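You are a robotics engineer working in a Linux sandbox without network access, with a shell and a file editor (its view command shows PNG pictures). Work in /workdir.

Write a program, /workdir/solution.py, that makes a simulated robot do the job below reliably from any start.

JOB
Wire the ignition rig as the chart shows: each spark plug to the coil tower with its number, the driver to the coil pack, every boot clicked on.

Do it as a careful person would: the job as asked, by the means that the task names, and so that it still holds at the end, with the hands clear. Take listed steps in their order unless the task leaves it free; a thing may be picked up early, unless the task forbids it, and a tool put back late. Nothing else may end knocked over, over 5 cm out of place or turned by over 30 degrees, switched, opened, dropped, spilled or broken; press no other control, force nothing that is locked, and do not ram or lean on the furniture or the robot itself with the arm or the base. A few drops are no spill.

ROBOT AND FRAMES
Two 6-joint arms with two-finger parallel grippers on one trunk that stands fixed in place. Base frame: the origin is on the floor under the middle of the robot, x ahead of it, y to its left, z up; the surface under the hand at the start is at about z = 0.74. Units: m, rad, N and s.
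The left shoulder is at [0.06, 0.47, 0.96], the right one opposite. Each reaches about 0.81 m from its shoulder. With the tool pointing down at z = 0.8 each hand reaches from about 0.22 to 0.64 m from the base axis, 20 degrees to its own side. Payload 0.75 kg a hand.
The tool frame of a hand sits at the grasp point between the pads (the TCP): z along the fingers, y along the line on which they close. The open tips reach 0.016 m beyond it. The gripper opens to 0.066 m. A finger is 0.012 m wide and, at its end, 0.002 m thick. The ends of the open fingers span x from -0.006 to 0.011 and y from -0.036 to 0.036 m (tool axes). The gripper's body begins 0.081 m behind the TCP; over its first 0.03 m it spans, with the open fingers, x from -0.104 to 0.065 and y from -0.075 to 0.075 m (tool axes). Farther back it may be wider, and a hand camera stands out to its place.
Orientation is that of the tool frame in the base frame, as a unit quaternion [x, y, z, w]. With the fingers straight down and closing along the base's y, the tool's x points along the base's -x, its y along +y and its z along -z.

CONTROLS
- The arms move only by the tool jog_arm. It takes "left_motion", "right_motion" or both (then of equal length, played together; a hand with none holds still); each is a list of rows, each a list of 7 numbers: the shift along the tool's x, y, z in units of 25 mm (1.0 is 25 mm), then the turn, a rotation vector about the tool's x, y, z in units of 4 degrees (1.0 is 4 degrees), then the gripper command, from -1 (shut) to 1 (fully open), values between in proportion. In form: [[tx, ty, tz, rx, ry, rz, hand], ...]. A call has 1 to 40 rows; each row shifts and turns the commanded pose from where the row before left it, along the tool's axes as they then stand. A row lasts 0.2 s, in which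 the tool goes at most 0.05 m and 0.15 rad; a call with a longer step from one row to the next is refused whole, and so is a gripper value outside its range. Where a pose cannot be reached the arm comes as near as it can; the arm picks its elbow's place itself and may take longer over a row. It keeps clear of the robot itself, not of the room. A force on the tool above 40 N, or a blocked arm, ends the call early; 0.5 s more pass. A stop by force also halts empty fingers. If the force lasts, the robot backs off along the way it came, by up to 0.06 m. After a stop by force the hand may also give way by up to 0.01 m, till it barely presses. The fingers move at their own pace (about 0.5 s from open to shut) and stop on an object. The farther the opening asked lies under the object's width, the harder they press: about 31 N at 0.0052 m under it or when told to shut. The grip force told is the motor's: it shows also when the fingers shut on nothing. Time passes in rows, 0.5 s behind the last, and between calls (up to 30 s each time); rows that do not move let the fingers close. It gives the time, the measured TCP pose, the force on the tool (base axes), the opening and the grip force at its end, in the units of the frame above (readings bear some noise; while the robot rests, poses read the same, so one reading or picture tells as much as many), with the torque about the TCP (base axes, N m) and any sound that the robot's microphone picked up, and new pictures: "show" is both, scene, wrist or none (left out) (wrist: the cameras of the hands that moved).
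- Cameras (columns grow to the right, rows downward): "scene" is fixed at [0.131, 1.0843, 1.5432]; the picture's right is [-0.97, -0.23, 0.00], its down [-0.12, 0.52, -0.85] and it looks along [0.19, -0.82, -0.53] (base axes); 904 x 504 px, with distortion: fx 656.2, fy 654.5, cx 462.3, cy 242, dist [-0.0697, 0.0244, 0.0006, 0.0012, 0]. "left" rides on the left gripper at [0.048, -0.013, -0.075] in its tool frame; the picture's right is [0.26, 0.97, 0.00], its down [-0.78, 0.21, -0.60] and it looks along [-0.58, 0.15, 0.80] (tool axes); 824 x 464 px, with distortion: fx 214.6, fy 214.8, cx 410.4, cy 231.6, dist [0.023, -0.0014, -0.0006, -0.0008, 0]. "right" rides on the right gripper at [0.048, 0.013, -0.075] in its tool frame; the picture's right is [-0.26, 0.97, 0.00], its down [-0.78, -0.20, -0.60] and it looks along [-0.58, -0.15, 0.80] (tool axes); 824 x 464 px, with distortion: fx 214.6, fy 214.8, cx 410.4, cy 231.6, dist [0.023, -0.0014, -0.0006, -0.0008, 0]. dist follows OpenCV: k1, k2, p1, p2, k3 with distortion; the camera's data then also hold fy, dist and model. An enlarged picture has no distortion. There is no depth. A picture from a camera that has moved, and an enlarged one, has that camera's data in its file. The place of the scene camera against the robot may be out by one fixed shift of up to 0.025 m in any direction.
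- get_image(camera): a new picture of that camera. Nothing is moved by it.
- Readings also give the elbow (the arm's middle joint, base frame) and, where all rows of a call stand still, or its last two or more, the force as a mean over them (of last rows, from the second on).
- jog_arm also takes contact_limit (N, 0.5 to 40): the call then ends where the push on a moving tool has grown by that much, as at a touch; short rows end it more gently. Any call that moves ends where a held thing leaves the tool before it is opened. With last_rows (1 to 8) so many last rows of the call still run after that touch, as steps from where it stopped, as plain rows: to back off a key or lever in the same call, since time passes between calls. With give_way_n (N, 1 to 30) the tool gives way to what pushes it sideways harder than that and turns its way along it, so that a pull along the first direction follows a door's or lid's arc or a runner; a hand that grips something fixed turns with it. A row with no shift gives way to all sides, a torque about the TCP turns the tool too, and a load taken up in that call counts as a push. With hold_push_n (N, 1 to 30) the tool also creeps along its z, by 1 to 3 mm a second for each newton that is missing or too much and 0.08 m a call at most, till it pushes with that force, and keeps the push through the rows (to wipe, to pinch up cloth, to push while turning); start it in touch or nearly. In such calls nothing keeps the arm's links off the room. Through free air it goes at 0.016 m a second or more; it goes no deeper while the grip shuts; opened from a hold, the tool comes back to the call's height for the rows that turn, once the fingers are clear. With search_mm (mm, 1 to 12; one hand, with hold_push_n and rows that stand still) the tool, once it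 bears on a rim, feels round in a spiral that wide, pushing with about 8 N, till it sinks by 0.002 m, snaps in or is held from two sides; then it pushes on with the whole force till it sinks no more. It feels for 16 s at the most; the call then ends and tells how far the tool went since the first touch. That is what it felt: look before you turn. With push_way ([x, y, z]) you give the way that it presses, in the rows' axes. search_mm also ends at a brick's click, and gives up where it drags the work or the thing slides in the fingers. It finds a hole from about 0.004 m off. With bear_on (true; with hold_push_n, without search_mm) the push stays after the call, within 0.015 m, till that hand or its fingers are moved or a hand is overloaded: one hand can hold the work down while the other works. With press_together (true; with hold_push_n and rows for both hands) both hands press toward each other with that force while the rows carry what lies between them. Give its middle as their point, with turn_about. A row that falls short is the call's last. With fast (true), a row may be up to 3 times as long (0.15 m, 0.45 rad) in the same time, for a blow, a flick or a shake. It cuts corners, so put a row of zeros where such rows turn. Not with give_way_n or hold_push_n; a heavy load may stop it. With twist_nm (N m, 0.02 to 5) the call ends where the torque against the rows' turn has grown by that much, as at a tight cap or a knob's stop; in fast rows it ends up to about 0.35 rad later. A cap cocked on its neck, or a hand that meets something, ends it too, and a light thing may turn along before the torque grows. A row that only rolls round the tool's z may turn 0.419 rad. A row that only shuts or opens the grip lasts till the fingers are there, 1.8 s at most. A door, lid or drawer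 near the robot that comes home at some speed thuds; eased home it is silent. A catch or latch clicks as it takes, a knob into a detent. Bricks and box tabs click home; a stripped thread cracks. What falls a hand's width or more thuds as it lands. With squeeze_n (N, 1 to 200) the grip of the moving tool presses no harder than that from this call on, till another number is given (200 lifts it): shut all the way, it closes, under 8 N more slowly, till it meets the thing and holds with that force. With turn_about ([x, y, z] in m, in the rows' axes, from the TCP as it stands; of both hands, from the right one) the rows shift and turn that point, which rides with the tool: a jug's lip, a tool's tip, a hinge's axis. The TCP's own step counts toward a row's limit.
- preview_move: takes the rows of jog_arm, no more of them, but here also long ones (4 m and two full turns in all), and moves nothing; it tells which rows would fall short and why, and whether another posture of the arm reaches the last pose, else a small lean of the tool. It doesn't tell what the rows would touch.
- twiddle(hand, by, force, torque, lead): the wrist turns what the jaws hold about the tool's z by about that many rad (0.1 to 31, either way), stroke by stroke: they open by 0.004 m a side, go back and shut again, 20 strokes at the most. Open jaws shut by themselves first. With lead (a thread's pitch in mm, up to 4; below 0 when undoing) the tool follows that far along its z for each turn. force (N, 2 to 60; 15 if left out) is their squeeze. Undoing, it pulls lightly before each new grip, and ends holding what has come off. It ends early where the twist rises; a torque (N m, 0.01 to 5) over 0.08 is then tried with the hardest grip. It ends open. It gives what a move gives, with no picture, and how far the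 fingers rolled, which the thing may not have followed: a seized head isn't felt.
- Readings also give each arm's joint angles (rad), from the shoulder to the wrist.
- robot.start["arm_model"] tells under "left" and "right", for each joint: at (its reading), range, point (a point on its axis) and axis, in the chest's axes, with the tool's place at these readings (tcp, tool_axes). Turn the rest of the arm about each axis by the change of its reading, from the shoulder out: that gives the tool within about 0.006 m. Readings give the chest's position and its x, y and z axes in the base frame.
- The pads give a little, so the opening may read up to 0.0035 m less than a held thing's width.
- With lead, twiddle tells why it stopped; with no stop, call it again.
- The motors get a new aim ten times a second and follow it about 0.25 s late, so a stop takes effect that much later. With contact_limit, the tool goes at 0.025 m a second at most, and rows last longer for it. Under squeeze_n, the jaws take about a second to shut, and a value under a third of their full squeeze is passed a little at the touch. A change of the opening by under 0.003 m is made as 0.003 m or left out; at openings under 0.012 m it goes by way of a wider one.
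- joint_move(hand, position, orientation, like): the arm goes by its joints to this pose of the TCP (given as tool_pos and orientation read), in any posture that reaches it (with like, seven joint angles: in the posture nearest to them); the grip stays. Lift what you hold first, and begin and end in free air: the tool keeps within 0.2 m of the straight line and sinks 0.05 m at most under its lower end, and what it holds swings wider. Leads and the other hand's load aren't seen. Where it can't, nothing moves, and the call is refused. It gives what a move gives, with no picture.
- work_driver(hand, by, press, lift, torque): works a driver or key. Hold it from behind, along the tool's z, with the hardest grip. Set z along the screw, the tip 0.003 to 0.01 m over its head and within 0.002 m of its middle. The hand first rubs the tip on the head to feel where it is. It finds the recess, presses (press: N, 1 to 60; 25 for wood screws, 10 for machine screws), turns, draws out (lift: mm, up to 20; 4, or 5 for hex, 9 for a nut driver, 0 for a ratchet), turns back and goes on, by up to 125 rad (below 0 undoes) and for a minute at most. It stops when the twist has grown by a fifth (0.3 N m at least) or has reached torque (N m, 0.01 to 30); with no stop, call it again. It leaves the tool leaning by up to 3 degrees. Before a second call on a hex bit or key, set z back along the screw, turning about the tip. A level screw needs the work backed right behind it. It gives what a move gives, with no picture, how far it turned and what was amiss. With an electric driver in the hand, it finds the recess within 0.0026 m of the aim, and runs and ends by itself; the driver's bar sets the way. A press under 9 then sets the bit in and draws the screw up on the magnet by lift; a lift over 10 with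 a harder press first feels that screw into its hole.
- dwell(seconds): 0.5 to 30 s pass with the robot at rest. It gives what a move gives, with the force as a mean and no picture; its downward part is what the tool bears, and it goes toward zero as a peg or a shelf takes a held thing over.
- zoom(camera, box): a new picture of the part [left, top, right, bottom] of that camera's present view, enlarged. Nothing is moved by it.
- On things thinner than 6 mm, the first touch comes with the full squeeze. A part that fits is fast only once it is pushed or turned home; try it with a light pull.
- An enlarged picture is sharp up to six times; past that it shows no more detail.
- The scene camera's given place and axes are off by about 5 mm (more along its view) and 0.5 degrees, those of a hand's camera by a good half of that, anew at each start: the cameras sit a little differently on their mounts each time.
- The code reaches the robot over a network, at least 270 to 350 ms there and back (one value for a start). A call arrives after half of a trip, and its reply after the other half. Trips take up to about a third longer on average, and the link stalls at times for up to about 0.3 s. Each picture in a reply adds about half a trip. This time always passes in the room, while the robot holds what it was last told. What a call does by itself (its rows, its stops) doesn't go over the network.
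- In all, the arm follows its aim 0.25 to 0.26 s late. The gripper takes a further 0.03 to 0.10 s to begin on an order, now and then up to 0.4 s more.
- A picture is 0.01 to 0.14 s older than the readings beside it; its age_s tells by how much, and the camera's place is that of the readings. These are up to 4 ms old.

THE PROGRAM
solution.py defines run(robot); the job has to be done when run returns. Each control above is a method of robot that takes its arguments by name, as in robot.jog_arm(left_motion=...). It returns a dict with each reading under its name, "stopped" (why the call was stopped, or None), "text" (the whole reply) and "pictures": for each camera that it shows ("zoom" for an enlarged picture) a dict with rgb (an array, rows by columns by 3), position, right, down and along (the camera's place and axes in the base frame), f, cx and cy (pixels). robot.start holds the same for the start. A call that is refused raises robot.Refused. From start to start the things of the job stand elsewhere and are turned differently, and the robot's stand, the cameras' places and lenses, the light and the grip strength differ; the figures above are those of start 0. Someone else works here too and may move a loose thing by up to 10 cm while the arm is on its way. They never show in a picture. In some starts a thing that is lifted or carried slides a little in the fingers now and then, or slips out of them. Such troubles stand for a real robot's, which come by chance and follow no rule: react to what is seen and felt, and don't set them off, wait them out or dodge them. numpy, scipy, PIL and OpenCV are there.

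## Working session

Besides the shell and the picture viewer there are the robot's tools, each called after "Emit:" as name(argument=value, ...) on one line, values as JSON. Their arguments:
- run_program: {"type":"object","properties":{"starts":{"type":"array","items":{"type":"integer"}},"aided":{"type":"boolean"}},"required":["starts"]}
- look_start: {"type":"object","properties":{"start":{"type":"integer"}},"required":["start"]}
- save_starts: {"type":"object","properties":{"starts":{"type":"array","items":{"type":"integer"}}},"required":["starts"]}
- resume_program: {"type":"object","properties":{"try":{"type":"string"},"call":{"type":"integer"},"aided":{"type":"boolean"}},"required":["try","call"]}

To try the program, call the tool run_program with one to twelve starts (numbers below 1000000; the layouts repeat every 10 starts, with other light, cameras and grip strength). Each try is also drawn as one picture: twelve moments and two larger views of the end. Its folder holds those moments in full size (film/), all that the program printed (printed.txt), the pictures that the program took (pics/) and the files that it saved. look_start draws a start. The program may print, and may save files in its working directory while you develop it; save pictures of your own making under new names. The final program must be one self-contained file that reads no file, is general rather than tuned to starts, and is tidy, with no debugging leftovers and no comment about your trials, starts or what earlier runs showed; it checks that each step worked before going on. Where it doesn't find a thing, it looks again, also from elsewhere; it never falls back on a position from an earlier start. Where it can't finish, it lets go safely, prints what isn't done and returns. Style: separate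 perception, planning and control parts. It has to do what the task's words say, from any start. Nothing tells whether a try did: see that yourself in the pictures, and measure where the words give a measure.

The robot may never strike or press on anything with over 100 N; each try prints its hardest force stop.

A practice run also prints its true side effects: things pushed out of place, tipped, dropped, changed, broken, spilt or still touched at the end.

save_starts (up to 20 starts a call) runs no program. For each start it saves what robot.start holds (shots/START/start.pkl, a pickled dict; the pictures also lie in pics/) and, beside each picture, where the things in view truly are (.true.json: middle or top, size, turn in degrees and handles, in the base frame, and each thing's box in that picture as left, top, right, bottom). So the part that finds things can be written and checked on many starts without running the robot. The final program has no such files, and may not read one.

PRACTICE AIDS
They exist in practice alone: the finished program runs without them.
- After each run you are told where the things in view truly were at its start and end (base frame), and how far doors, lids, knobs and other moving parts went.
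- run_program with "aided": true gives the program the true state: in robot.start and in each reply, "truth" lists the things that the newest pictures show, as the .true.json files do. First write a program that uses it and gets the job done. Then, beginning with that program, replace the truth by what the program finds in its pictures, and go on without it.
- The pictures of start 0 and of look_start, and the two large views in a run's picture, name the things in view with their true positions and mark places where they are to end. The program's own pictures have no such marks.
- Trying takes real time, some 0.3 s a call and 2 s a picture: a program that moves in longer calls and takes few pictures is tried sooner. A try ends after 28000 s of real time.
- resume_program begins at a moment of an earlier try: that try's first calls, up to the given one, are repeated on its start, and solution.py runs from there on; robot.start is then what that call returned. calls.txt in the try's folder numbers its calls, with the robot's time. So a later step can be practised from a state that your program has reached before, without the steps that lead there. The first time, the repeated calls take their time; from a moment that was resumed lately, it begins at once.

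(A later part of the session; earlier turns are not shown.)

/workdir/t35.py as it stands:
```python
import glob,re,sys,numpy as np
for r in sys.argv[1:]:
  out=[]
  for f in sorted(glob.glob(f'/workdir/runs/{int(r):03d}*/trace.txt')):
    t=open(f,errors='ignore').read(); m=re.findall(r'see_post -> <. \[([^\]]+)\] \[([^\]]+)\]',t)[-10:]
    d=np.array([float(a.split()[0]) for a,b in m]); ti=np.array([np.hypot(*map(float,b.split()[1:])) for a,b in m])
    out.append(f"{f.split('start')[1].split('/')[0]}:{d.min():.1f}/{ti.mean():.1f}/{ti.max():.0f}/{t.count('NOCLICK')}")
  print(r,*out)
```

Emit:
run_program(starts=[110,111,112,113,114,115,116,117,118,119])

```text
start 110: the program ran to its end; ended at 993 s after 718 calls; force stops 0; side effects: none; picture: runs/022_start110/film.png
truly, at the start (base frame, m): blue lead middle [0.249, -0.032, 0.745]; blue lead boot middle [0.271, 0.24, 0.749], turned -4.0 degrees; blue lead boot middle [0.228, -0.304, 0.749], turned 175.0 degrees; blue lead middle [0.386, -0.098, 0.745]; blue lead boot middle [0.432, 0.171, 0.75], turned 176.0 degrees; blue lead boot middle [0.351, -0.369, 0.749], turned -6.0 degrees; blue lead middle [0.372, 0.071, 0.745]; blue lead boot middle [0.391, 0.344, 0.749], turned -4.0 degrees; blue lead boot middle [0.353, -0.201, 0.749], turned 176.0 degrees; blue lead middle [0.426, 0.074, 0.745]; blue lead boot middle [0.435, 0.347, 0.749], turned -2.0 degrees; blue lead boot middle [0.413, -0.199, 0.749], turned 171.0 degrees; yellow lead middle [0.445, -0.148, 0.746]; yellow lead boot middle [0.442, 0.015, 0.751], turned -179.0 degrees; yellow lead boot middle [0.449, -0.311, 0.751], turned -179.0 degrees
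truly, at the end (base frame, m): blue lead middle [0.365, 0.145, 0.777]; blue lead boot middle [0.486, 0.3, 0.793], turned 99.0 degrees; blue lead boot middle [0.486, -0.01, 0.793], turned -80.0 degrees; blue lead middle [0.348, 0.017, 0.768]; blue lead boot middle [0.487, 0.09, 0.792], turned -90.0 degrees; blue lead boot middle [0.487, -0.052, 0.792], turned -90.0 degrees; blue lead middle [0.381, 0.045, 0.766]; blue lead boot middle [0.487, 0.229, 0.792], turned 103.0 degrees; blue lead boot middle [0.487, -0.136, 0.792], turned -96.0 degrees; blue lead middle [0.359, 0.034, 0.765]; blue lead boot middle [0.487, 0.16, 0.792], turned -73.0 degrees; blue lead boot middle [0.487, -0.094, 0.792], turned -92.0 degrees; yellow lead middle [0.403, -0.251, 0.781]; yellow lead boot middle [0.487, -0.184, 0.792], turned -89.0 degrees; yellow lead boot middle [0.486, -0.31, 0.792], turned -94.0 degrees
The rig is wired: all ten boots clicked on and were seen to sit home.

start 111: the program ran to its end; ended at 807 s after 608 calls; force stops 0; side effects: none; picture: runs/022_start111/film.png
truly, at the start (base frame, m): blue lead middle [0.27, 0.099, 0.745]; blue lead boot middle [0.282, 0.372, 0.749], turned -2.0 degrees; blue lead boot middle [0.258, -0.173, 0.749], turned 177.0 degrees; blue lead middle [0.302, -0.012, 0.745]; blue lead boot middle [0.327, 0.26, 0.749], turned -6.0 degrees; blue lead boot middle [0.276, -0.284, 0.749], turned 175.0 degrees; blue lead middle [0.378, 0.135, 0.745]; blue lead boot middle [0.414, 0.406, 0.749], turned -10.0 degrees; blue lead boot middle [0.353, -0.137, 0.749], turned 173.0 degrees; blue lead middle [0.394, -0.022, 0.745]; blue lead boot middle [0.436, 0.247, 0.749], turned -12.0 degrees; blue lead boot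 middle [0.369, -0.294, 0.749], turned 175.0 degrees; yellow lead middle [0.467, -0.155, 0.746]; yellow lead boot middle [0.464, 0.008, 0.751], turned -179.0 degrees
truly, at the end (base frame, m): blue lead middle [0.365, 0.196, 0.774]; blue lead boot middle [0.487, 0.35, 0.792], turned 84.0 degrees; blue lead boot middle [0.487, 0.04, 0.792], turned -92.0 degrees; blue lead middle [0.357, 0.081, 0.769]; blue lead boot middle [0.487, 0.21, 0.792], turned 83.0 degrees; blue lead boot middle [0.487, -0.044, 0.792], turned -91.0 degrees; blue lead middle [0.381, 0.096, 0.766]; blue lead boot middle [0.486, 0.28, 0.792], turned 86.0 degrees; blue lead boot middle [0.487, -0.086, 0.792], turned -99.0 degrees; blue lead middle [0.352, 0.07, 0.764]; blue lead boot middle [0.487, 0.14, 0.792], turned 78.0 degrees; blue lead boot middle [0.486, -0.003, 0.791], turned -94.0 degrees; yellow lead middle [0.403, -0.2, 0.78]; yellow lead boot middle [0.487, -0.134, 0.792], turned -82.0 degrees; yellow lead boot middle [0.487, -0.26, 0.792], turned -94.0 degrees
The rig is wired: all ten boots clicked on and were seen to sit home.

start 112: the program ran to its end; ended at 890 s after 637 calls; force stops 0; side effects: none; picture: runs/022_start112/film.png
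truly, at the start (base frame, m): blue lead middle [0.265, -0.033, 0.745]; blue lead boot middle [0.264, 0.24, 0.749], turned 0.0 degrees; blue lead boot middle [0.267, -0.306, 0.749], turned 180.0 degrees; blue lead middle [0.314, 0.089, 0.745]; blue lead boot middle [0.319, 0.362, 0.749], turned -1.0 degrees; blue lead boot middle [0.308, -0.184, 0.749], turned 179.0 degrees; blue lead middle [0.347, 0.017, 0.745]; blue lead boot middle [0.347, 0.289, 0.749], turned 0.0 degrees; blue lead boot middle [0.347, -0.257, 0.749], turned -180.0 degrees; blue lead middle [0.466, 0.098, 0.745]; blue lead boot middle [0.467, 0.372, 0.749], turned 0.0 degrees; blue lead boot middle [0.466, -0.174, 0.749], turned 180.0 degrees; yellow lead middle [0.438, -0.143, 0.746]; yellow lead boot middle [0.442, 0.019, 0.751], turned 179.0 degrees; yellow lead boot middle [0.434, -0.307, 0.751], turned 179.0 degrees
truly, at the end (base frame, m): blue lead middle [0.365, 0.144, 0.775]; blue lead boot middle [0.486, 0.3, 0.792], turned 86.0 degrees; blue lead boot middle [0.487, -0.011, 0.792], turned -86.0 degrees; blue lead middle [0.356, 0.037, 0.769]; blue lead boot middle [0.487, 0.16, 0.792], turned 78.0 degrees; blue lead boot middle [0.487, -0.094, 0.792], turned 124.0 degrees; blue lead middle [0.38, 0.044, 0.767]; blue lead boot middle [0.486, 0.229, 0.792], turned 97.0 degrees; blue lead boot middle [0.487, -0.136, 0.792], turned -89.0 degrees; blue lead middle [0.353, 0.018, 0.767]; blue lead boot middle [0.487, 0.09, 0.792], turned 87.0 degrees; blue lead boot middle [0.487, -0.052, 0.792], turned 95.0 degrees; yellow lead middle [0.402, -0.245, 0.793]; yellow lead boot middle [0.487, -0.184, 0.792], turned -93.0 degrees; yellow lead boot middle [0.487, -0.31, 0.792], turned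 -45.0 degrees
The rig is wired: all ten boots clicked on and were seen to sit home.

start 113: the program ran to its end; ended at 964 s after 681 calls; force stops 3, the hardest at 40 N; side effects: none; picture: runs/022_start113/film.png
truly, at the start (base frame, m): blue lead middle [0.384, -0.051, 0.745]; blue lead boot middle [0.418, 0.221, 0.749], turned -6.0 degrees; blue lead boot middle [0.353, -0.322, 0.749], turned 173.0 degrees; blue lead middle [0.287, -0.001, 0.745]; blue lead boot middle [0.307, 0.271, 0.749], turned -5.0 degrees; blue lead boot middle [0.265, -0.273, 0.749], turned 176.0 degrees; blue lead middle [0.331, 0.103, 0.745]; blue lead boot middle [0.318, 0.375, 0.749], turned 6.0 degrees; blue lead boot middle [0.314, -0.169, 0.749], turned 172.0 degrees; blue lead middle [0.415, 0.037, 0.745]; blue lead boot middle [0.443, 0.309, 0.749], turned -6.0 degrees; blue lead boot middle [0.386, -0.234, 0.749], turned 173.0 degrees; yellow lead middle [0.455, -0.047, 0.746]; yellow lead boot middle [0.432, 0.114, 0.751], turned -173.0 degrees; yellow lead boot middle [0.478, -0.209, 0.751], turned -172.0 degrees
truly, at the end (base frame, m): blue lead middle [0.351, 0.068, 0.763]; blue lead boot middle [0.487, 0.14, 0.792], turned -86.0 degrees; blue lead boot middle [0.487, -0.002, 0.792], turned -93.0 degrees; blue lead middle [0.378, 0.098, 0.776]; blue lead boot middle [0.487, 0.28, 0.792], turned 89.0 degrees; blue lead middle [0.365, 0.199, 0.772]; blue lead boot middle [0.486, 0.35, 0.792], turned 87.0 degrees; blue lead boot middle [0.487, 0.04, 0.792], turned -92.0 degrees; blue lead middle [0.358, 0.08, 0.768]; blue lead boot middle [0.487, 0.21, 0.792], turned 83.0 degrees; blue lead boot middle [0.487, -0.044, 0.792],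 turned -98.0 degrees; yellow lead middle [0.403, -0.2, 0.78]; yellow lead boot middle [0.487, -0.134, 0.792], turned -69.0 degrees; yellow lead boot middle [0.487, -0.26, 0.792], turned -95.0 degrees
The rig is wired: all ten boots clicked on and were seen to sit home.

start 114: the program ran to its end; ended at 986 s after 704 calls; force stops 0; side effects: none; picture: runs/022_start114/film.png
truly, at the start (base frame, m): blue lead middle [0.313, -0.002, 0.745]; blue lead boot middle [0.31, 0.272, 0.749], turned 1.0 degrees; blue lead boot middle [0.316, -0.274, 0.749], turned -180.0 degrees; blue lead middle [0.371, 0.026, 0.745]; blue lead boot middle [0.346, 0.298, 0.749], turned 5.0 degrees; blue lead boot middle [0.394, -0.246, 0.749], turned -175.0 degrees; blue lead middle [0.461, 0.2, 0.745]; blue lead boot middle [0.392, 0.464, 0.749], turned 15.0 degrees; blue lead boot middle [0.53, -0.064, 0.749], turned 15.0 degrees; blue lead middle [0.464, -0.08, 0.745]; blue lead boot middle [0.44, 0.192, 0.749], turned 5.0 degrees; blue lead boot middle [0.489, -0.352, 0.749], turned -175.0 degrees; yellow lead middle [0.54, -0.068, 0.752]; yellow lead boot middle [0.547, 0.095, 0.751], turned 172.0 degrees; yellow lead boot middle [0.549, -0.231, 0.751], turned 8.0 degrees
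truly, at the end (base frame, m): blue lead middle [0.429, 0.098, 0.773]; blue lead boot middle [0.537, 0.279, 0.792], turned 92.0 degrees; blue lead boot middle [0.537, -0.086, 0.792], turned -91.0 degrees; blue lead middle [0.406, 0.108, 0.774]; blue lead boot middle [0.536, 0.141, 0.792], turned -31.0 degrees; blue lead boot middle [0.537, -0.002, 0.791], turned -96.0 degrees; blue lead middle [0.42, 0.185, 0.769]; blue lead boot middle [0.537, 0.35, 0.791], turned -98.0 degrees; blue lead boot middle [0.537, 0.04, 0.792], turned 92.0 degrees; blue lead middle [0.41, 0.084, 0.763]; blue lead boot middle [0.537, 0.21, 0.792], turned 89.0 degrees; blue lead boot middle [0.536, -0.044, 0.791], turned 116.0 degrees; yellow lead middle [0.452, -0.199, 0.791]; yellow lead boot middle [0.537, -0.134, 0.792], turned 88.0 degrees; yellow lead boot middle [0.537, -0.26, 0.792], turned 90.0 degrees
The rig is wired: all ten boots clicked on and were seen to sit home.

start 115: the program ran to its end; ended at 834 s after 620 calls; force stops 0; side effects: none; picture: runs/022_start115/film.png
truly, at the start (base frame, m): blue lead middle [0.264, 0.061, 0.745]; blue lead boot middle [0.276, 0.334, 0.749], turned -2.0 degrees; blue lead boot middle [0.252, -0.211, 0.749], turned 170.0 degrees; blue lead middle [0.307, -0.05, 0.745]; blue lead boot middle [0.297, 0.223, 0.749], turned 2.0 degrees; blue lead boot middle [0.315, -0.323, 0.749], turned -178.0 degrees; blue lead middle [0.381, 0.111, 0.747]; blue lead boot middle [0.45, 0.373, 0.749], turned -2.0 degrees; blue lead boot middle [0.261, -0.132, 0.757], turned 65.0 degrees; blue lead middle [0.351, 0.044, 0.745]; blue lead boot middle [0.332, 0.315, 0.749], turned 0.0 degrees; blue lead boot middle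 [0.419, -0.218, 0.749], turned -159.0 degrees; yellow lead middle [0.456, -0.056, 0.746]; yellow lead boot middle [0.451, 0.107, 0.751], turned -179.0 degrees; yellow lead boot middle [0.459, -0.219, 0.751], turned -179.0 degrees
truly, at the end (base frame, m): blue lead middle [0.365, 0.198, 0.772]; blue lead boot middle [0.486, 0.35, 0.792], turned 85.0 degrees; blue lead boot middle [0.486, 0.04, 0.791], turned -99.0 degrees; blue lead middle [0.379, 0.096, 0.771]; blue lead boot middle [0.487, 0.279, 0.792], turned 84.0 degrees; blue lead boot middle [0.487, -0.086, 0.792], turned -92.0 degrees; blue lead middle [0.35, 0.076, 0.767]; blue lead boot middle [0.487, 0.14, 0.792], turned 87.0 degrees; blue lead boot middle [0.487, -0.003, 0.791], turned -92.0 degrees; blue lead middle [0.36, 0.084, 0.762]; blue lead boot middle [0.487, 0.21, 0.792], turned 84.0 degrees; blue lead boot middle [0.487, -0.044, 0.792], turned -93.0 degrees; yellow lead middle [0.403, -0.2, 0.78]; yellow lead boot middle [0.487, -0.134, 0.792], turned -76.0 degrees; yellow lead boot middle [0.487, -0.26, 0.792], turned -100.0 degrees
The rig is wired: all ten boots clicked on and were seen to sit home.

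start 116: the program ran to its end; ended at 1569 s after 1082 calls; force stops 2, the hardest at 40 N; side effects: none; picture: runs/022_start116/film.png
truly, at the start (base frame, m): blue lead middle [0.294, 0.009, 0.745]; blue lead boot middle [0.293, 0.283, 0.749], turned 0.0 degrees; blue lead boot middle [0.295, -0.263, 0.749], turned 180.0 degrees; blue lead middle [0.342, -0.071, 0.745]; blue lead boot middle [0.335, 0.202, 0.749], turned 1.0 degrees; blue lead boot middle [0.348, -0.344, 0.749], turned -179.0 degrees; blue lead middle [0.478, -0.038, 0.745]; blue lead boot middle [0.5, 0.234, 0.749], turned -5.0 degrees; blue lead boot middle [0.466, -0.311, 0.749], turned 179.0 degrees; blue lead middle [0.401, 0.049, 0.745]; blue lead boot middle [0.381, 0.321, 0.749], turned 6.0 degrees; blue lead boot middle [0.392, -0.223, 0.749], turned 170.0 degrees; yellow lead middle [0.522, -0.136, 0.746]; yellow lead boot middle [0.522, 0.027, 0.751], turned 180.0 degrees; yellow lead boot middle [0.521, -0.299, 0.751], turned -180.0 degrees
truly, at the end (base frame, m): blue lead middle [0.414, 0.195, 0.776]; blue lead boot middle [0.536, 0.35, 0.792], turned 84.0 degrees; blue lead boot middle [0.537, 0.04, 0.792], turned -89.0 degrees; blue lead middle [0.406, 0.082, 0.77]; blue lead boot middle [0.537, 0.21, 0.792], turned 73.0 degrees; blue lead boot middle [0.537, -0.044, 0.792], turned -94.0 degrees; blue lead middle [0.401, 0.078, 0.764]; blue lead boot middle [0.537, 0.14, 0.792], turned 87.0 degrees; blue lead boot middle [0.537, -0.003, 0.791], turned -94.0 degrees; blue lead middle [0.43, 0.096, 0.766]; blue lead boot middle [0.536, 0.279, 0.791], turned 86.0 degrees; blue lead boot middle [0.537, -0.086, 0.792], turned -95.0 degrees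; yellow lead middle [0.522, -0.136, 0.746]; yellow lead boot middle [0.522, 0.027, 0.751], turned 180.0 degrees; yellow lead boot middle [0.521, -0.299, 0.751], turned -180.0 degrees
etback: a boot did not click on.
Setback: a move was cut short: stopped in row 5 (right hand): the force on the tool passed its limit at 40 N (the readings are from after the stop); the commanded pose is now the measured one.
Setback: a boot did not click on.
Setback: a boot that is not home could not be taken.
Setback: a boot that is not home could not be taken.
Setback: a boot that is not home could not be taken.
Setback: a boot that is not home could not be taken.
Setback: a boot that is not home could not be taken.
Setback: a boot that is not home could not be taken.
Setback: a boot that is not home could not be taken.
Setback: a boot that is not home could not be taken.
Setback: a boot that is not home could not be taken.
Setback: a boot that is not home could not be taken.
Setback: a boot that is not home could not be taken.
Setback: a boot that is not home could not be taken.
Setback: a boot that is not home could not be taken.
Setback: a boot that is not home could not be taken.
Setback: a boot that is not home could not be taken.
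Setback: a boot that is not home could not be taken.
Setback: a boot that is not home could not be taken.
Setback: a boot that is not home could not be taken.
Setback: a boot that is not home could not be taken.
Setback: a boot that is not home could not be taken.
Setback: a boot that is not home could not be taken.
Setback: a boot that is not home could not be taken.
Setback: a boot that is not home could not be taken.
Setback: a boot that is not home could not be taken.
Setback: a boot that is not home could not be taken.
Setback: a boot that is not home could not be taken.
Setback: a boot that is not home could not be taken.
Setback: a boot that is not home could not be taken.
Setback: a boot that is not home could not be taken.
Setback: a boot that is not home could not be taken.
Setback: a boot that is not home could not be taken.
Setback: a boot that is not home could not be taken.
Setback: a boot that is not home could not be taken.
Setback: a boot that is not home could not be taken.
Setback: a boot that is not home could not be taken.
Setback: a boot that is not home could not be taken.
Setback: a boot that is not home could not be taken.
Setback: a boot that is not home could not be taken.
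Setback: a boot that is not home could not be taken.
Setback: a boot that is not home could not be taken.
Stopped because the work made no more headway. Not done: coil tower 1 from the left, the coil pack's input, the driver.

start 117: the program ran to its end; ended at 955 s after 678 calls; force stops 0; side effects: none; picture: runs/022_start117/film.png
truly, at the start (base frame, m): blue lead middle [0.299, -0.158, 0.745]; blue lead boot middle [0.29, 0.115, 0.749], turned 2.0 degrees; blue lead boot middle [0.309, -0.431, 0.749], turned -178.0 degrees; blue lead middle [0.373, -0.154, 0.745]; blue lead boot middle [0.374, 0.12, 0.749], turned 0.0 degrees; blue lead boot middle [0.374, -0.427, 0.749], turned -177.0 degrees; blue lead middle [0.442, 0.065, 0.747]; blue lead boot middle [0.438, 0.331, 0.749], turned -11.0 degrees; blue lead boot middle [0.529, -0.188, 0.751], turned -98.0 degrees; blue lead middle [0.47, -0.071, 0.745]; blue lead boot middle [0.465, 0.201, 0.749], turned -4.0 degrees; blue lead boot middle [0.521, -0.337, 0.749], turned -162.0 degrees; yellow lead middle [0.496, -0.099, 0.746]; yellow lead boot middle [0.481, 0.063, 0.751], turned -179.0 degrees; yellow lead boot middle [0.517, -0.261, 0.751], turned -171.0 degrees
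truly, at the end (base frame, m): blue lead middle [0.415, 0.094, 0.773]; blue lead boot middle [0.536, 0.25, 0.791], turned 81.0 degrees; blue lead boot middle [0.537, -0.06, 0.792], turned 93.0 degrees; blue lead middle [0.427, -0.003, 0.776]; blue lead boot middle [0.536, 0.179, 0.792], turned 89.0 degrees; blue lead boot middle [0.536, -0.186, 0.792], turned -124.0 degrees; blue lead middle [0.407, -0.015, 0.768]; blue lead boot middle [0.536, 0.11, 0.791], turned 51.0 degrees; blue lead middle [0.402, -0.031, 0.763]; blue lead boot middle [0.537, 0.04, 0.792], turned -54.0 degrees; yellow lead middle [0.452, -0.301, 0.781]; yellow lead boot middle [0.536, -0.234, 0.792], turned -89.0 degrees; yellow lead boot middle [0.536, -0.36, 0.792], turned 100.0 degrees
The rig is wired: all ten boots clicked on and were seen to sit home.

start 118: the program ran to its end; ended at 860 s after 624 calls; force stops 0; side effects: none; picture: runs/022_start118/film.png
truly, at the start (base frame, m): blue lead middle [0.256, 0.061, 0.745]; blue lead boot middle [0.258, 0.335, 0.749], turned 0.0 degrees; blue lead boot middle [0.255, -0.211, 0.749], turned 179.0 degrees; blue lead middle [0.41, -0.194, 0.745]; blue lead boot middle [0.436, 0.078, 0.751], turned -173.0 degrees; blue lead boot middle [0.388, -0.466, 0.749], turned 174.0 degrees; blue lead middle [0.351, 0.005, 0.745]; blue lead boot middle [0.328, 0.277, 0.749], turned 5.0 degrees; blue lead boot middle [0.374, -0.267, 0.749], turned -175.0 degrees; blue lead middle [0.437, 0.003, 0.745]; blue lead boot middle [0.402, 0.273, 0.749], turned 3.0 degrees; blue lead boot middle [0.481, -0.266, 0.749], turned -174.0 degrees; yellow lead middle [0.472, -0.133, 0.759]; yellow lead boot middle [0.506, 0.019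, 0.802], turned 38.0 degrees; yellow lead boot middle [0.448, -0.292, 0.751], turned 168.0 degrees
truly, at the end (base frame, m): blue lead middle [0.366, 0.095, 0.772]; blue lead boot middle [0.486, 0.25, 0.792], turned 85.0 degrees; blue lead boot middle [0.487, -0.06, 0.792], turned -91.0 degrees; blue lead middle [0.348, -0.033, 0.767]; blue lead boot middle [0.486, 0.041, 0.791], turned 65.0 degrees; blue lead boot middle [0.486, -0.103, 0.793], turned -9.0 degrees; blue lead middle [0.381, -0.005, 0.765]; blue lead boot middle [0.487, 0.179, 0.791], turned 83.0 degrees; blue lead boot middle [0.487, -0.186, 0.792], turned -175.0 degrees; blue lead middle [0.359, -0.018, 0.765]; blue lead boot middle [0.486, 0.11, 0.791], turned -23.0 degrees; blue lead boot middle [0.487, -0.144, 0.792], turned 90.0 degrees; yellow lead middle [0.404, -0.304, 0.78]; yellow lead boot middle [0.487, -0.234, 0.792], turned -90.0 degrees; yellow lead boot middle [0.486, -0.36, 0.792], turned -90.0 degrees
The rig is wired: all ten boots clicked on and were seen to sit home.

start 119: the program ran to its end; ended at 865 s after 619 calls; force stops 1, the hardest at 40 N; side effects: none; picture: runs/022_start119/film.png
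truly, at the start (base frame, m): blue lead middle [0.248, 0.078, 0.745]; blue lead boot middle [0.243, 0.351, 0.749], turned 1.0 degrees; blue lead boot middle [0.254, -0.195, 0.749], turned -179.0 degrees; blue lead middle [0.298, 0.081, 0.745]; blue lead boot middle [0.299, 0.354, 0.749], turned 0.0 degrees; blue lead boot middle [0.297, -0.192, 0.749], turned 180.0 degrees; blue lead middle [0.343, 0.071, 0.745]; blue lead boot middle [0.347, 0.344, 0.749], turned -1.0 degrees; blue lead boot middle [0.34, -0.202, 0.749], turned 179.0 degrees; blue lead middle [0.413, 0.078, 0.745]; blue lead boot middle [0.444, 0.349, 0.749], turned -6.0 degrees; blue lead boot middle [0.383, -0.194, 0.749], turned 173.0 degrees; yellow lead middle [0.473, -0.046, 0.746]; yellow lead boot middle [0.46, 0.116, 0.751], turned -175.0 degrees; yellow lead boot middle [0.486, -0.209, 0.751], turned -175.0 degrees
truly, at the end (base frame, m): blue lead middle [0.365, 0.196, 0.773]; blue lead boot middle [0.487, 0.35, 0.792], turned 78.0 degrees; blue lead boot middle [0.486, 0.04, 0.791], turned -109.0 degrees; blue lead middle [0.378, 0.097, 0.776]; blue lead boot middle [0.487, 0.28, 0.792], turned 91.0 degrees; blue lead boot middle [0.487, -0.086, 0.792], turned -86.0 degrees; blue lead middle [0.358, 0.086, 0.767]; blue lead boot middle [0.487, 0.21, 0.792], turned 82.0 degrees; blue lead boot middle [0.487, -0.044, 0.792], turned -96.0 degrees; blue lead middle [0.353, 0.075, 0.763]; blue lead boot middle [0.486, 0.141, 0.791], turned 64.0 degrees; blue lead boot middle [0.487, -0.002, 0.792], turned -92.0 degrees; yellow lead middle [0.403, -0.2, 0.78]; yellow lead boot middle [0.487, -0.134, 0.792], turned -77.0 degrees; yellow lead boot middle [0.486, -0.26, 0.792], turned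 -96.0 degrees
The rig is wired: all ten boots clicked on and were seen to sit home.
```

```bash
cd /workdir; cp -r src old22; python t35.py 19 21 22; grep -n "Setback" runs/022_start116/printed.txt | head; cat ts.sh; cat src/o_handling.py
```

```text
19 80:14.6/0.9/2/0 81:14.8/0.9/2/3 82:14.4/1.0/3/0 83:14.5/1.3/3/0 84:14.1/1.3/4/0 85:14.1/1.7/3/2 86:14.6/1.1/2/2 87:14.2/1.6/5/0 88:14.8/1.1/2/2 89:14.7/1.2/2/3
21 100:14.2/1.9/4/0 101:14.0/1.2/3/0 102:14.3/1.2/3/0 103:14.0/2.3/5/1 105:14.8/1.2/4/0 107:13.9/2.2/5/0 108:14.4/2.3/5/0 95:13.9/2.5/7/17
22 110:14.4/2.2/5/2 111:14.7/1.1/3/0 112:14.4/1.3/3/1 113:14.9/1.2/2/3 114:14.5/1.9/5/0 115:14.5/1.4/4/0 116:14.7/1.0/1/2 117:14.2/1.2/2/2 118:14.3/1.6/4/0 119:14.2/1.4/4/0
1:Setback: a boot did not click on.
2:Setback: a move was cut short: stopped in row 5 (right hand): the force on the tool passed its limit at 40 N (the readings are from after the stop); the commanded pose is now the measured one.
3:Setback: a boot did not click on.
4:Setback: a boot that is not home could not be taken.
5:Setback: a boot that is not home could not be taken.
6:Setback: a boot that is not home could not be taken.
7:Setback: a boot that is not home could not be taken.
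8:Setback: a boot that is not home could not be taken.
9:Setback: a boot that is not home could not be taken.
10:Setback: a boot that is not home could not be taken.
#!/bin/sh
W=200 /workdir/tr.sh "$@" | grep -v '^          <' | grep -vE 'sight_rig -> True|survey ->|seating_roll|look_at_boot|see_post (left|right)|HEARD|follower \[|newcomer \[| grasp (left|right|->)|choose_grip -> .G|tug |next_pair|see_post -> <. . ?1[456]|lay_down (left|right)|seat (l|r)|recover' | sed -E 's/\.[0-9]([] ])/\1/g; s/ +/ /g; s/ steps.*//; s/feel_and_see_held/held/; s/stopped in row//; s/the force on the tool passed its limit.*/40N/' | grep -vE "${X:-held -> True <. .-1[2-8] -?[012] (1[6-9]|2[012])\] .-(4[89]|5[0-3])}" | cut -c1-${W:-110}


# ======================================================================================
# Control: taking, laying down and seating a boot
# ======================================================================================

TRAVEL_HEIGHT = 0.075


def way_up(arm, aside=(0.0, 0.0, 0.0)):
    """Tool frames that draw the hand up and away from the rig, to where it passes over everything."""
    tool = arm.tool
    back = tool.moved(0.03 * unit(np.cross(np.cross(tool.R[:, 1], Z), tool.R[:, 1])))
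    above = Frame(back.R, (min(back.p[0], back.p[0] / 2 - 0.015), back.p[1], max(back.p[2], TRAVEL_HEIGHT)))
    return [arm.nearest(back), arm.nearest(above.moved(aside))]


def rise(arm):
    if arm.tool.p[2] < TRAVEL_HEIGHT - 0.01:
        arm.move(*way_up(arm), step=0.012)
    arm.trim = np.zeros(6)


def withdraw(arm):
    """Bring an empty hand to its resting place."""
    rise(arm)
    arm.move(resting(arm.side), step=0.04)


def look_at_boot(arm, cameras, boot, margin, within):
    """The boot as the hand's camera now shows it, with the picture."""
    colours = Colours(cameras.look(arm.hand, boot.middle - 0.008 * boot.axis, margin))
    found = [fit_boot(colours, boot, 0.004)]
    if found[0].match < 0.75:
        found += find_boots(colours, boot.kind, boot.middle[2])
    found = [other for other in found if other.match > 0.45
             and norm(other.middle - boot.middle) < within and other.axis @ boot.axis > 0.5]
    if not found:
        raise StepFailed(f"a {boot.kind.name} boot is no longer where it was")
    return max(found, key=lambda other: other.match - 10 * norm(other.middle - boot.middle)), colours


def feel_and_see_held(arm, cameras):
    """Measure how the boot lies in the fingers; whether it is there, held by its barrel alone."""
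    kind, best = arm.held.kind, None
    if not -0.0045 < arm.width - 2 * kind.boot_radius < 0.0015:
        return False
    view = cameras.look(arm.hand, arm.carried.frame()([(0, 0, 0), (-BOOT_LENGTH, 0, 0)]), 0.02)
    view.frame = cameras.calibration.mount(arm.hand)
    colours, frame = Colours(view), arm.held.frame(-Z)
    merit = lambda boot: boot.match - abs(boot.axis[1]) - 0.06 * (not fit_to_seat(boot))
    for slide, tip in sorted(itertools.product((0, 0.007, -0.007, 0.014), (0, 0.2, -0.2, 0.4, -0.4)),
                             key=lambda start: abs(start[0]) + abs(start[1]) / 30):
        axis = frame.R @ rot(Y * tip) @ X
        found = fit_boot(colours, Boot(kind, arm.held.middle + (BARREL_MIDDLE + slide) * axis, axis), 0.004)
        best = max(best or found, found, key=merit)
        if merit(best) > 0.68:
            break
    if best.match < 0.35 or abs(best.middle[1]) > 0.005:
        return False
    arm.held = best
    return True


def require_good_hold(arm, cameras):
    if not (feel_and_see_held(arm, cameras) and fit_to_seat(arm.held)):
        raise StepFailed(f"the boot slipped in the {arm.hand} hand")


def hover(arm, frame):
    """Bring the open hand over a tool frame, high enough to pass over everything."""
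    rise(arm)
    arm.opening = 0.05
    arm.move(arm.nearest(frame.moved(Z * max(TRAVEL_HEIGHT - frame.p[2], 0.05))), rest=1)


def approach(arm, boot, grip):
    if boot.post is None and norm(arm.tool.to(grip.frame(boot))[3:]) > 0.25:
        arm.move(arm.nearest(Frame(grip.frame(boot).R, arm.tool.p)))
    arm.opening = grip.opening(boot.kind)
    arm.move(grip.frame(boot, 0.03), step=0.015)
    arm.move(grip.frame(boot, 0.019), step=0.004, rest=1)


def close_on(arm, boot, grip):
    for back in (0.013, 0.006, 0.0):
        arm.move(grip.frame(boot, back), step=0.003)
    arm.settle(grip.frame(boot), 0.002, tries=1)
    arm.set_opening(0.0)
    arm.held = boot.seen_from(replace(grip, aside=0.0, turn=180 * round(grip.turn / 180)).frame(boot))


def grasp(arm, cameras, boot, grips, filled, failed, within=0.022):
    """Close the hand on a boot with the best of these grips; gives it as last seen, None if none will do.

    Seated leads arch over the bench near the rig, and must never get between the fingers.
    """
    grip, _ = choose_grip(arm.solve, boot, grips, filled, failed=failed)
    if grip is None:
        return None
    if boot.post is None:
        hover(arm, grip.frame(boot, 0.03))
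        boot, colours = look_at_boot(arm, cameras, boot, 0.045 + within, within)
        arched = boot.middle[0] > -0.2 and crosses_loops(boot.middle, boot.middle, filled)
        wires = wires_beside(colours, boot, (0.0, 0.015, 0.03, 0.045) if arched else (0.0,))
        grip, _ = choose_grip(arm.solve, boot, grips, filled, wires, failed)
        if grip is None or (arched and grip.pinch(boot, wires) > 0.5):
            return None
    failed.append(grip)
    approach(arm, boot, grip)
    boot, _ = look_at_boot(arm, cameras, boot, 0.032, 0.008)
    close_on(arm, boot, grip)
    return boot


def grasp_overhang(arm, cameras, wire, grips, filled):
    """Close the hand on a wire just inside the front edge; gives it as last seen, None if that failed."""
    grip, _ = choose_grip(arm.solve, wire, grips, filled)
    if grip is None:
        return None
    hover(arm, grip.frame(wire, 0.03))
    colours = Colours(cameras.look(arm.hand, wire.mouth - 0.03 * wire.axis, 0.06))
    wire = Bench([], {wire.kind: lead_points(colours, wire.kind)}).overhang(wire.kind) or wire
    grip = choose_grip(arm.solve, wire, grips, filled)[0] or grip
    approach(arm, wire, grip)
    close_on(arm, wire, grip)
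    if 0.002 < arm.width < 2 * wire.kind.wire_radius + 0.002:
        return wire
    let_go(arm)
    return None


def let_go(arm):
    arm.relax()
    arm.set_opening(min(max(arm.width, 0.012) + 0.010, FULL_OPENING))
    arm.held = None


def lay_down(arm, places, filled, partner=None):
    """Lay the held boot on the first of these places that the arm reaches, and give that place.

    partner is the arm that holds the lead's other end; it gives way as far as needed.
    """
    hold = arm.carried.frame().inv() @ arm.tool
    for place in places:
        down = (place.frame() @ hold).moved(0.0015 * Z)
        over = down.moved(0.025 * Z)
        if not all(without_winding(arm.q, arm.solve(frame)) for frame in (down, over)):
            continue
        if partner is not None:
            line = place.mouth - partner.carried.mouth
            short = norm(line) - place.kind.span + 0.02
            if short > 0:
                partner.move(partner.nearest(partner.tool.moved(short * unit(line * (1, 1, 0)))), step=0.015)
        tool = arm.tool
        if tool.p[2] < -0.02 and not crosses_loops(tool.p, down.p, filled):
            clear = tool.moved((0, 0, 0.008)).moved((min(-0.03 - tool.p[0], 0), 0, 0.004))
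            arm.move(*map(arm.nearest, (tool.moved(0.006 * Z), clear, clear.moved(0.012 * Z))), over, step=0.01)
        else:
            rise(arm)
            arm.move(arm.nearest(Frame(over.R, (*over.p[:2], arm.tool.p[2]))), over, step=0.02)
        arm.move(down, step=0.006)
        let_go(arm)
        rise(arm)
        return place
    raise StepFailed("there is no place to lay a boot down")


def tug(arm):
    """Draw the held end of a lead a little way outward, or else upward; gives how far."""
    boot, pull = arm.carried, 0.035
    goal = boot.mouth + pull * (unit(boot.axis * (1, 1, 0) + arm.side * Y) if abs(boot.mouth[1]) < 0.52 else Z)
    goal[0], goal[2] = np.clip(goal[0], BENCH_FRONT + 0.06, -0.035), max(goal[2] + 0.008, BENCH_Z + 0.025)
    arm.move(arm.nearest(arm.tool.moved(0.006 * Z)), arm.nearest(arm.tool.moved(goal - boot.mouth)), step=0.008)
    return pull


def hoist(arm):
    """Lift the held end of a lead high before the rig, which draws the other end to mid-bench."""
    rise(arm)
    y = arm.side * np.clip(arm.side * arm.carried.mouth[1] - 0.06, 0.2, 0.4)
    for x, z, yaw in ((-0.08, 0.12, 65), (-0.035, 0.24, 50)):
        arm.move(arm.nearest(carrying_frame(arm.solve, arm.held, (x, y, z), yaw * arm.side)), step=0.015)


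def pushing_step(slopes, wanted, free):
    """The turn of the free joints that best gives a wanted shift and turn, the shift before all."""
    weights, step = np.array([100, 100, 100, 0.5, 1, 1]), np.zeros(6)
    rows = slopes[:, free] * weights[:, None]
    step[free] = np.linalg.solve(rows.T @ rows + 0.01 * np.eye(len(free)), rows.T @ (wanted * weights))
    return step


def push_home(arm, post, frame_at, latched=False):
    """Push the held boot along its post, a little harder each time it sticks; whether it clicked.

    The elbow's friction counts toward the robot's force limit, so the other joints take over
    when the reading gets high. Those with little friction tell how hard the push is.
    A boot that is latched already is only eased back to its full depth.
    """
    elbow, smooth, free = 2, [0, 3, 4], [0, 1, 2, 3, 4, 5]
    clicks, idle, gained, since_click = arm.link.clicks, arm.aim - arm.q, 0.001, 0
    for _ in range(60):
        mouth, reading = arm.carried.mouth, norm(arm.force)
        slopes = arm.slopes_at(mouth)
        give = slopes[0] / arm.STIFFNESS
        push = give[smooth] @ (arm.aim - arm.q - idle)[smooth] / (give[smooth] @ give[smooth])
        if (push > (26 if mouth[0] > 0.005 else 7) or since_click > 2
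                or mouth[0] > SEAT_DEPTH + (0.0008 if since_click or latched else 0.008)):
            break
        if reading > 30 and elbow in free:
            free.remove(elbow)
        off_line = np.r_[(TIPS[post] - mouth)[1:], arm.tool.to(frame_at(mouth[0]))[3:]]
        step = pushing_step(slopes, np.r_[0.0005 + 0.7 * gained, 0.45 * off_line], free) + 1.2 * give
        if elbow not in free:
            step[elbow] = give[elbow] * np.clip(25 - reading, -8, 1.2)
        if send({arm: [arm.aim + step]}):
            break
        since_click += arm.link.clicks > clicks
        gained = 0.0 if since_click else np.clip(arm.carried.mouth[0] - mouth[0], 0, 0.0015)
    arm.relax()
    return arm.link.clicks > clicks


def line_up(arm, cameras, post, filled):
    """Bring the held boot's mouth over the tip of a post; gives the tool's frame by depth."""
    roll = seating_roll(arm.solve, arm.held, post, filled)
    frame_at = lambda depth, up=0.0: holding_frame(arm.held, TIPS[post] + (depth, 0, up), 0, roll)
    if arm.carried.post == post:
        return frame_at
    if norm(arm.carried.mouth - TIPS[post]) > 0.045:
        rise(arm)
        arm.move(frame_at(-0.035, 0.06), step=0.02)
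        require_good_hold(arm, cameras)
    arm.move(frame_at(-0.035), step=0.012)
    for depth in (-0.027, -0.020):
        arm.move(frame_at(depth), step=0.004, rest=1)
    cameras.sight_rig(arm.hand, around_post(post))
    require_good_hold(arm, cameras)
    for depth in (-0.014, -0.009, -0.005, -0.002, 0.001, 0.004):
        arm.move(frame_at(depth), step=0.003)
    return frame_at


def see_post(arm, cameras, post):
    """The boot on a post, from close by; None if there is none."""
    cameras.sight_rig(arm.hand, around_post(post))
    colours = Colours(cameras.look(arm.hand, TIPS[post] - 0.012 * X, 0.034))
    found = [fit_boot(colours, Boot(kind_for(post), TIPS[post] + depth * X, X), 0.004)
             for depth in (SEAT_DEPTH, 0.009, 0.004)]
    boot = max(found, key=lambda boot: boot.match)
    return boot if boot.match > 0.45 and boot.post == post else None


def is_home(boot, strictly=True):
    """Whether a boot sits past its post's latch; strictly: also straight and at full depth."""
    if boot is None or boot.mouth[0] < LATCH_DEPTH:
        return False
    return not strictly or (boot.mouth[0] > SEAT_DEPTH - 0.0008 and norm(boot.axis[1:]) < 0.1)


def seat(arm, cameras, post, filled):
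    """Click the held boot onto a post, let go of it, and see that it sits."""
    regrips, clicked = [], post in filled
    for _ in range(5):
        frame_at = line_up(arm, cameras, post, filled)
        clicked = push_home(arm, post, frame_at, latched=clicked and len(regrips) < 2) or clicked
        if not clicked and feel_and_see_held(arm, cameras):
            if arm.carried.post != post or arm.carried.mouth[0] < 0.008:
                arm.move(arm.tool.moved(-0.025 * X), step=0.005)
                continue
            clicked = push_home(arm, post, line_up(arm, cameras, post, filled))
        let_go(arm)
        arm.move(arm.tool @ Frame(p=-0.04 * Z), step=0.01, rest=1)
        boot = see_post(arm, cameras, post)
        if boot is None:
            raise StepFailed("a boot did not stay on its post")
        if is_home(boot, strictly=not clicked or len(regrips) < 2) and (clicked or regrips):
            return
        if grasp(arm, cameras, boot, SEATING_GRIPS, set(filled) - {post}, regrips) is None:
            break
        require_good_hold(arm, cameras)
    raise StepFailed("a boot did not click on")
```

View /workdir/runs/022_start116/film.png

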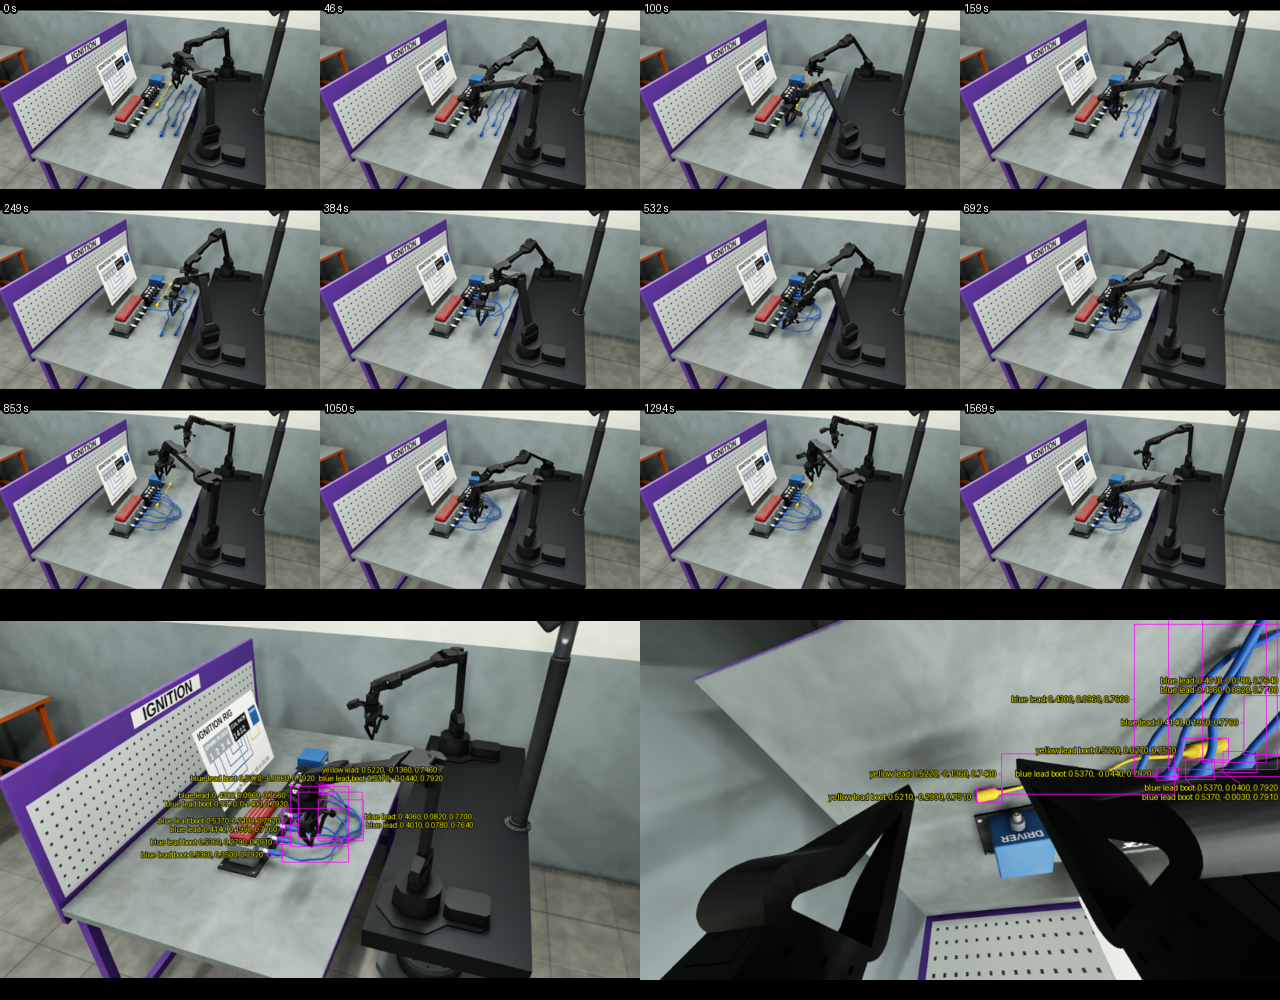

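```bash
cd /workdir && cat tr.sh; W=170 ./tr.sh 22 116 440 640 | head -90
```

```text
#!/bin/sh
# tr.sh run start [from [to]] : condensed trace
f=$(ls -d /workdir/runs/$(printf %03d $1)_start$2)/trace.txt
awk -v a=${3:-0} -v b=${4:-99999} '/^[0-9]/{n=$1} n>=a && n<=b' $f | grep -v '~' | cut -c1-${W:-140}
444   survey -> 
          <b [ 14.9 310.7   0. ] [57  0  1] 0.88> 0
          <b [ 14.3 240.8   0. ] [57  2  1] 0.88> 1
          <b [ 15.2 170.6   0. ] [57  0  1] 0.89> 2
          <b [ 15.5 100.4   0. ] [57 -1  1] 0.89> 3
          <y [-22.8   9.3 -38.7] [ 1 57  0] 0.58> None
          <b [14.6 -0.1 -0. ] [57 -6  3] 0.87> 4
          <b [ 15.5 -41.5   0. ] [57  0 -1] 0.88> 5
          <b [ 16.1 -83.7   0. ] [57  0  2] 0.88> 6
          <b [  16.2 -125.8    0. ] [57 -1  1] 0.88> 7
          <y [ -22.7 -361.5  -38.7] [  2 -57   0] 0.96> None
444   check_posts [4]
446    see_post right 4
447     sight_rig -> True [-0.6  0.  -0.  -1.4 -3.4 -1.9] 14
448    see_post -> <b [13.8 -0.4  1.9] [57 -5  6] 1.00>
448    grasp right <b [13.8 -0.4  1.9] [57 -5  6] 1.00> .. []
448     choose_grip -> [G(30,15,0.0,16,0) 2.4836]
451     look_at_boot -> [<b [13.3 -0.5  1.3] [57 -5  6] 0.96> ]
454     send -> STOP stopped in row 5 (right hand): the force on the tool passed its limit at 40 N (the readings are from after the stop); the commanded pose is now the m
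456     FAILED a move was cut short: stopped in row 5 (right hand): the force on the tool passed its limit at 40 N (the readings are from after the stop); the commanded p
456  recover
461  finish_lead 4 0
467   survey -> 
          <b [ 14.8 310.7   0. ] [57  0  1] 0.89> 0
          <b [ 14.5 240.9   0. ] [57  2  2] 0.89> 1
          <b [ 15.1 170.2   0. ] [57 -1  0] 0.88> 2
          <b [ 15.7 100.5   0. ] [57 -4  1] 0.95> 3
          <y [-23.   11.1 -38.7] [ 1 57  0] 0.73> None
          <b [14.   1.2  0. ] [57 -1  2] 0.94> 4
          <b [ 16.2 -42.   -0. ] [57  2  2] 0.99> 5
          <b [ 16.4 -84.3   0. ] [57  1  3] 0.99> 6
          <b [  16.2 -126.2    0. ] [57  0  1] 0.99> 7
          <y [ -23.8 -361.7  -38.7] [  0 -57   0] 0.88> None
467   check_posts [4]
469    see_post right 4
470     sight_rig -> True [-0.2 -0.  -0.3 -1.2 -2.8 -1. ] 14
471    see_post -> <b [13.8 -0.5  1.8] [57 -5  6] 0.99>
471    grasp right <b [13.8 -0.5  1.8] [57 -5  6] 0.99> .. []
471     choose_grip -> [G(30,15,0.0,16,0) 2.4856]
474     look_at_boot -> [<b [13.8 -0.3  1. ] [57 -5  6] 0.97> ]
479    grasp -> <b [13.8 -0.3  1. ] [57 -5  6] 0.97>
480    feel_and_see_held -> True <b [-13.3   0.6  17.5] [-50  -1  29] 0.81> w=0.0173
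480    seat right 4
480     seating_roll -> 25
505     PUSH 4 NOCLICK steps 24 depth 20.7 push 26 reading 33 off 2.1 after [20.1  0.6 -1.7]
506     feel_and_see_held -> True <b [-10.1   0.6  12.8] [-50  -1  28] 0.71> w=0.0167
506     seating_roll -> 25
512     send -> STOP [15.1 -0.6  0.3] [ 0.  -0.1] [-2.1 -2.   3.2] [0. 0. 0. 0. 0. 0.] -1.7 stopped in row 1 (right hand): the force on the tool passed its limit at 40 N 
513     PUSH 4 NOCLICK steps 6 depth 15.2 push 6 reading 37 off 1.1 after [15.1 -0.6  0.3]
516     see_post right 4
517      sight_rig -> True [ 0.1 -0.1 -0.4  1.9 -5.5  2.6] 14
518     see_post -> <b [15.5 -0.2  0.4] [57  2  0] 0.80>
518     grasp right <b [15.5 -0.2  0.4] [57  2  0] 0.80> .. []
518      choose_grip -> [None inf]
518     grasp -> None
518     FAILED a boot did not click on
518  recover
523  finish_lead 4 0
529   survey -> 
          <b [ 15.1 310.5   0. ] [57  0  1] 0.88> 0
          <b [ 14.6 240.7   0. ] [57  2  1] 0.88> 1
          <b [ 15.5 170.4   0. ] [57  0  1] 0.89> 2
          <b [ 15.8 100.3   0. ] [57 -2  0] 0.89> 3
          <y [-22.9  11.4 -38.7] [ 0 57  0] 0.66> None
          <b [16.   0.4  0. ] [57  0 -2] 0.88> 4
          <b [ 16.1 -41.7   0. ] [57  2  2] 0.99> 5
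          <b [ 16.7 -83.9   0. ] [57  1  3] 0.99> 6
          <b [  16.8 -125.9    0. ] [57  1  2] 0.99> 7
          <y [ -23.  -361.8  -38.7] [  2 -57   0] 0.96> None
529   check_posts [4]
531    see_post right 4
532     sight_rig -> True [-0.6  0.1 -0.3 -1.5 -3.3 -1.4] 14
533    see_post -> <b [14.7 -0.1  1.4] [57  1  0] 0.99>
533    grasp right <b [14.7 -0.1  1.4] [57  1  0] 0.99> .. []
533     choose_grip -> [None inf]
533    grasp -> None
533    FAILED a boot that is not home could not be taken
533  recover
537  finish_lead 4 0
543   survey -> 
          <b [ 15.2 310.9   0. ] [57  0  1] 0.87> 0
          <b [ 14.5 241.1   0. ] [57  2  2] 0.88> 1
          <b [ 15.5 170.8   0. ] [57  0  2] 0.88> 2
          <b [ 15.7 100.7   0. ] [57 -1  0] 0.89> 3
          <y [-22.6   9.1 -38.7] [ 1 57  0] 0.59> None
          <b [16.2  0.8  0. ] [57  2  1] 0.87> 4
          <b [ 16.1 -41.2   0. ] [57  3  3] 0.99> 5
          <b [ 16.4 -83.5   0. ] [57  0  2] 0.88> 6
          <b [  16.5 -125.8    0. ] [57 -1  2] 0.88> 7
          <y [ -22.5 -361.6  -38.7] [  2 -57   0] 0.98> None
```

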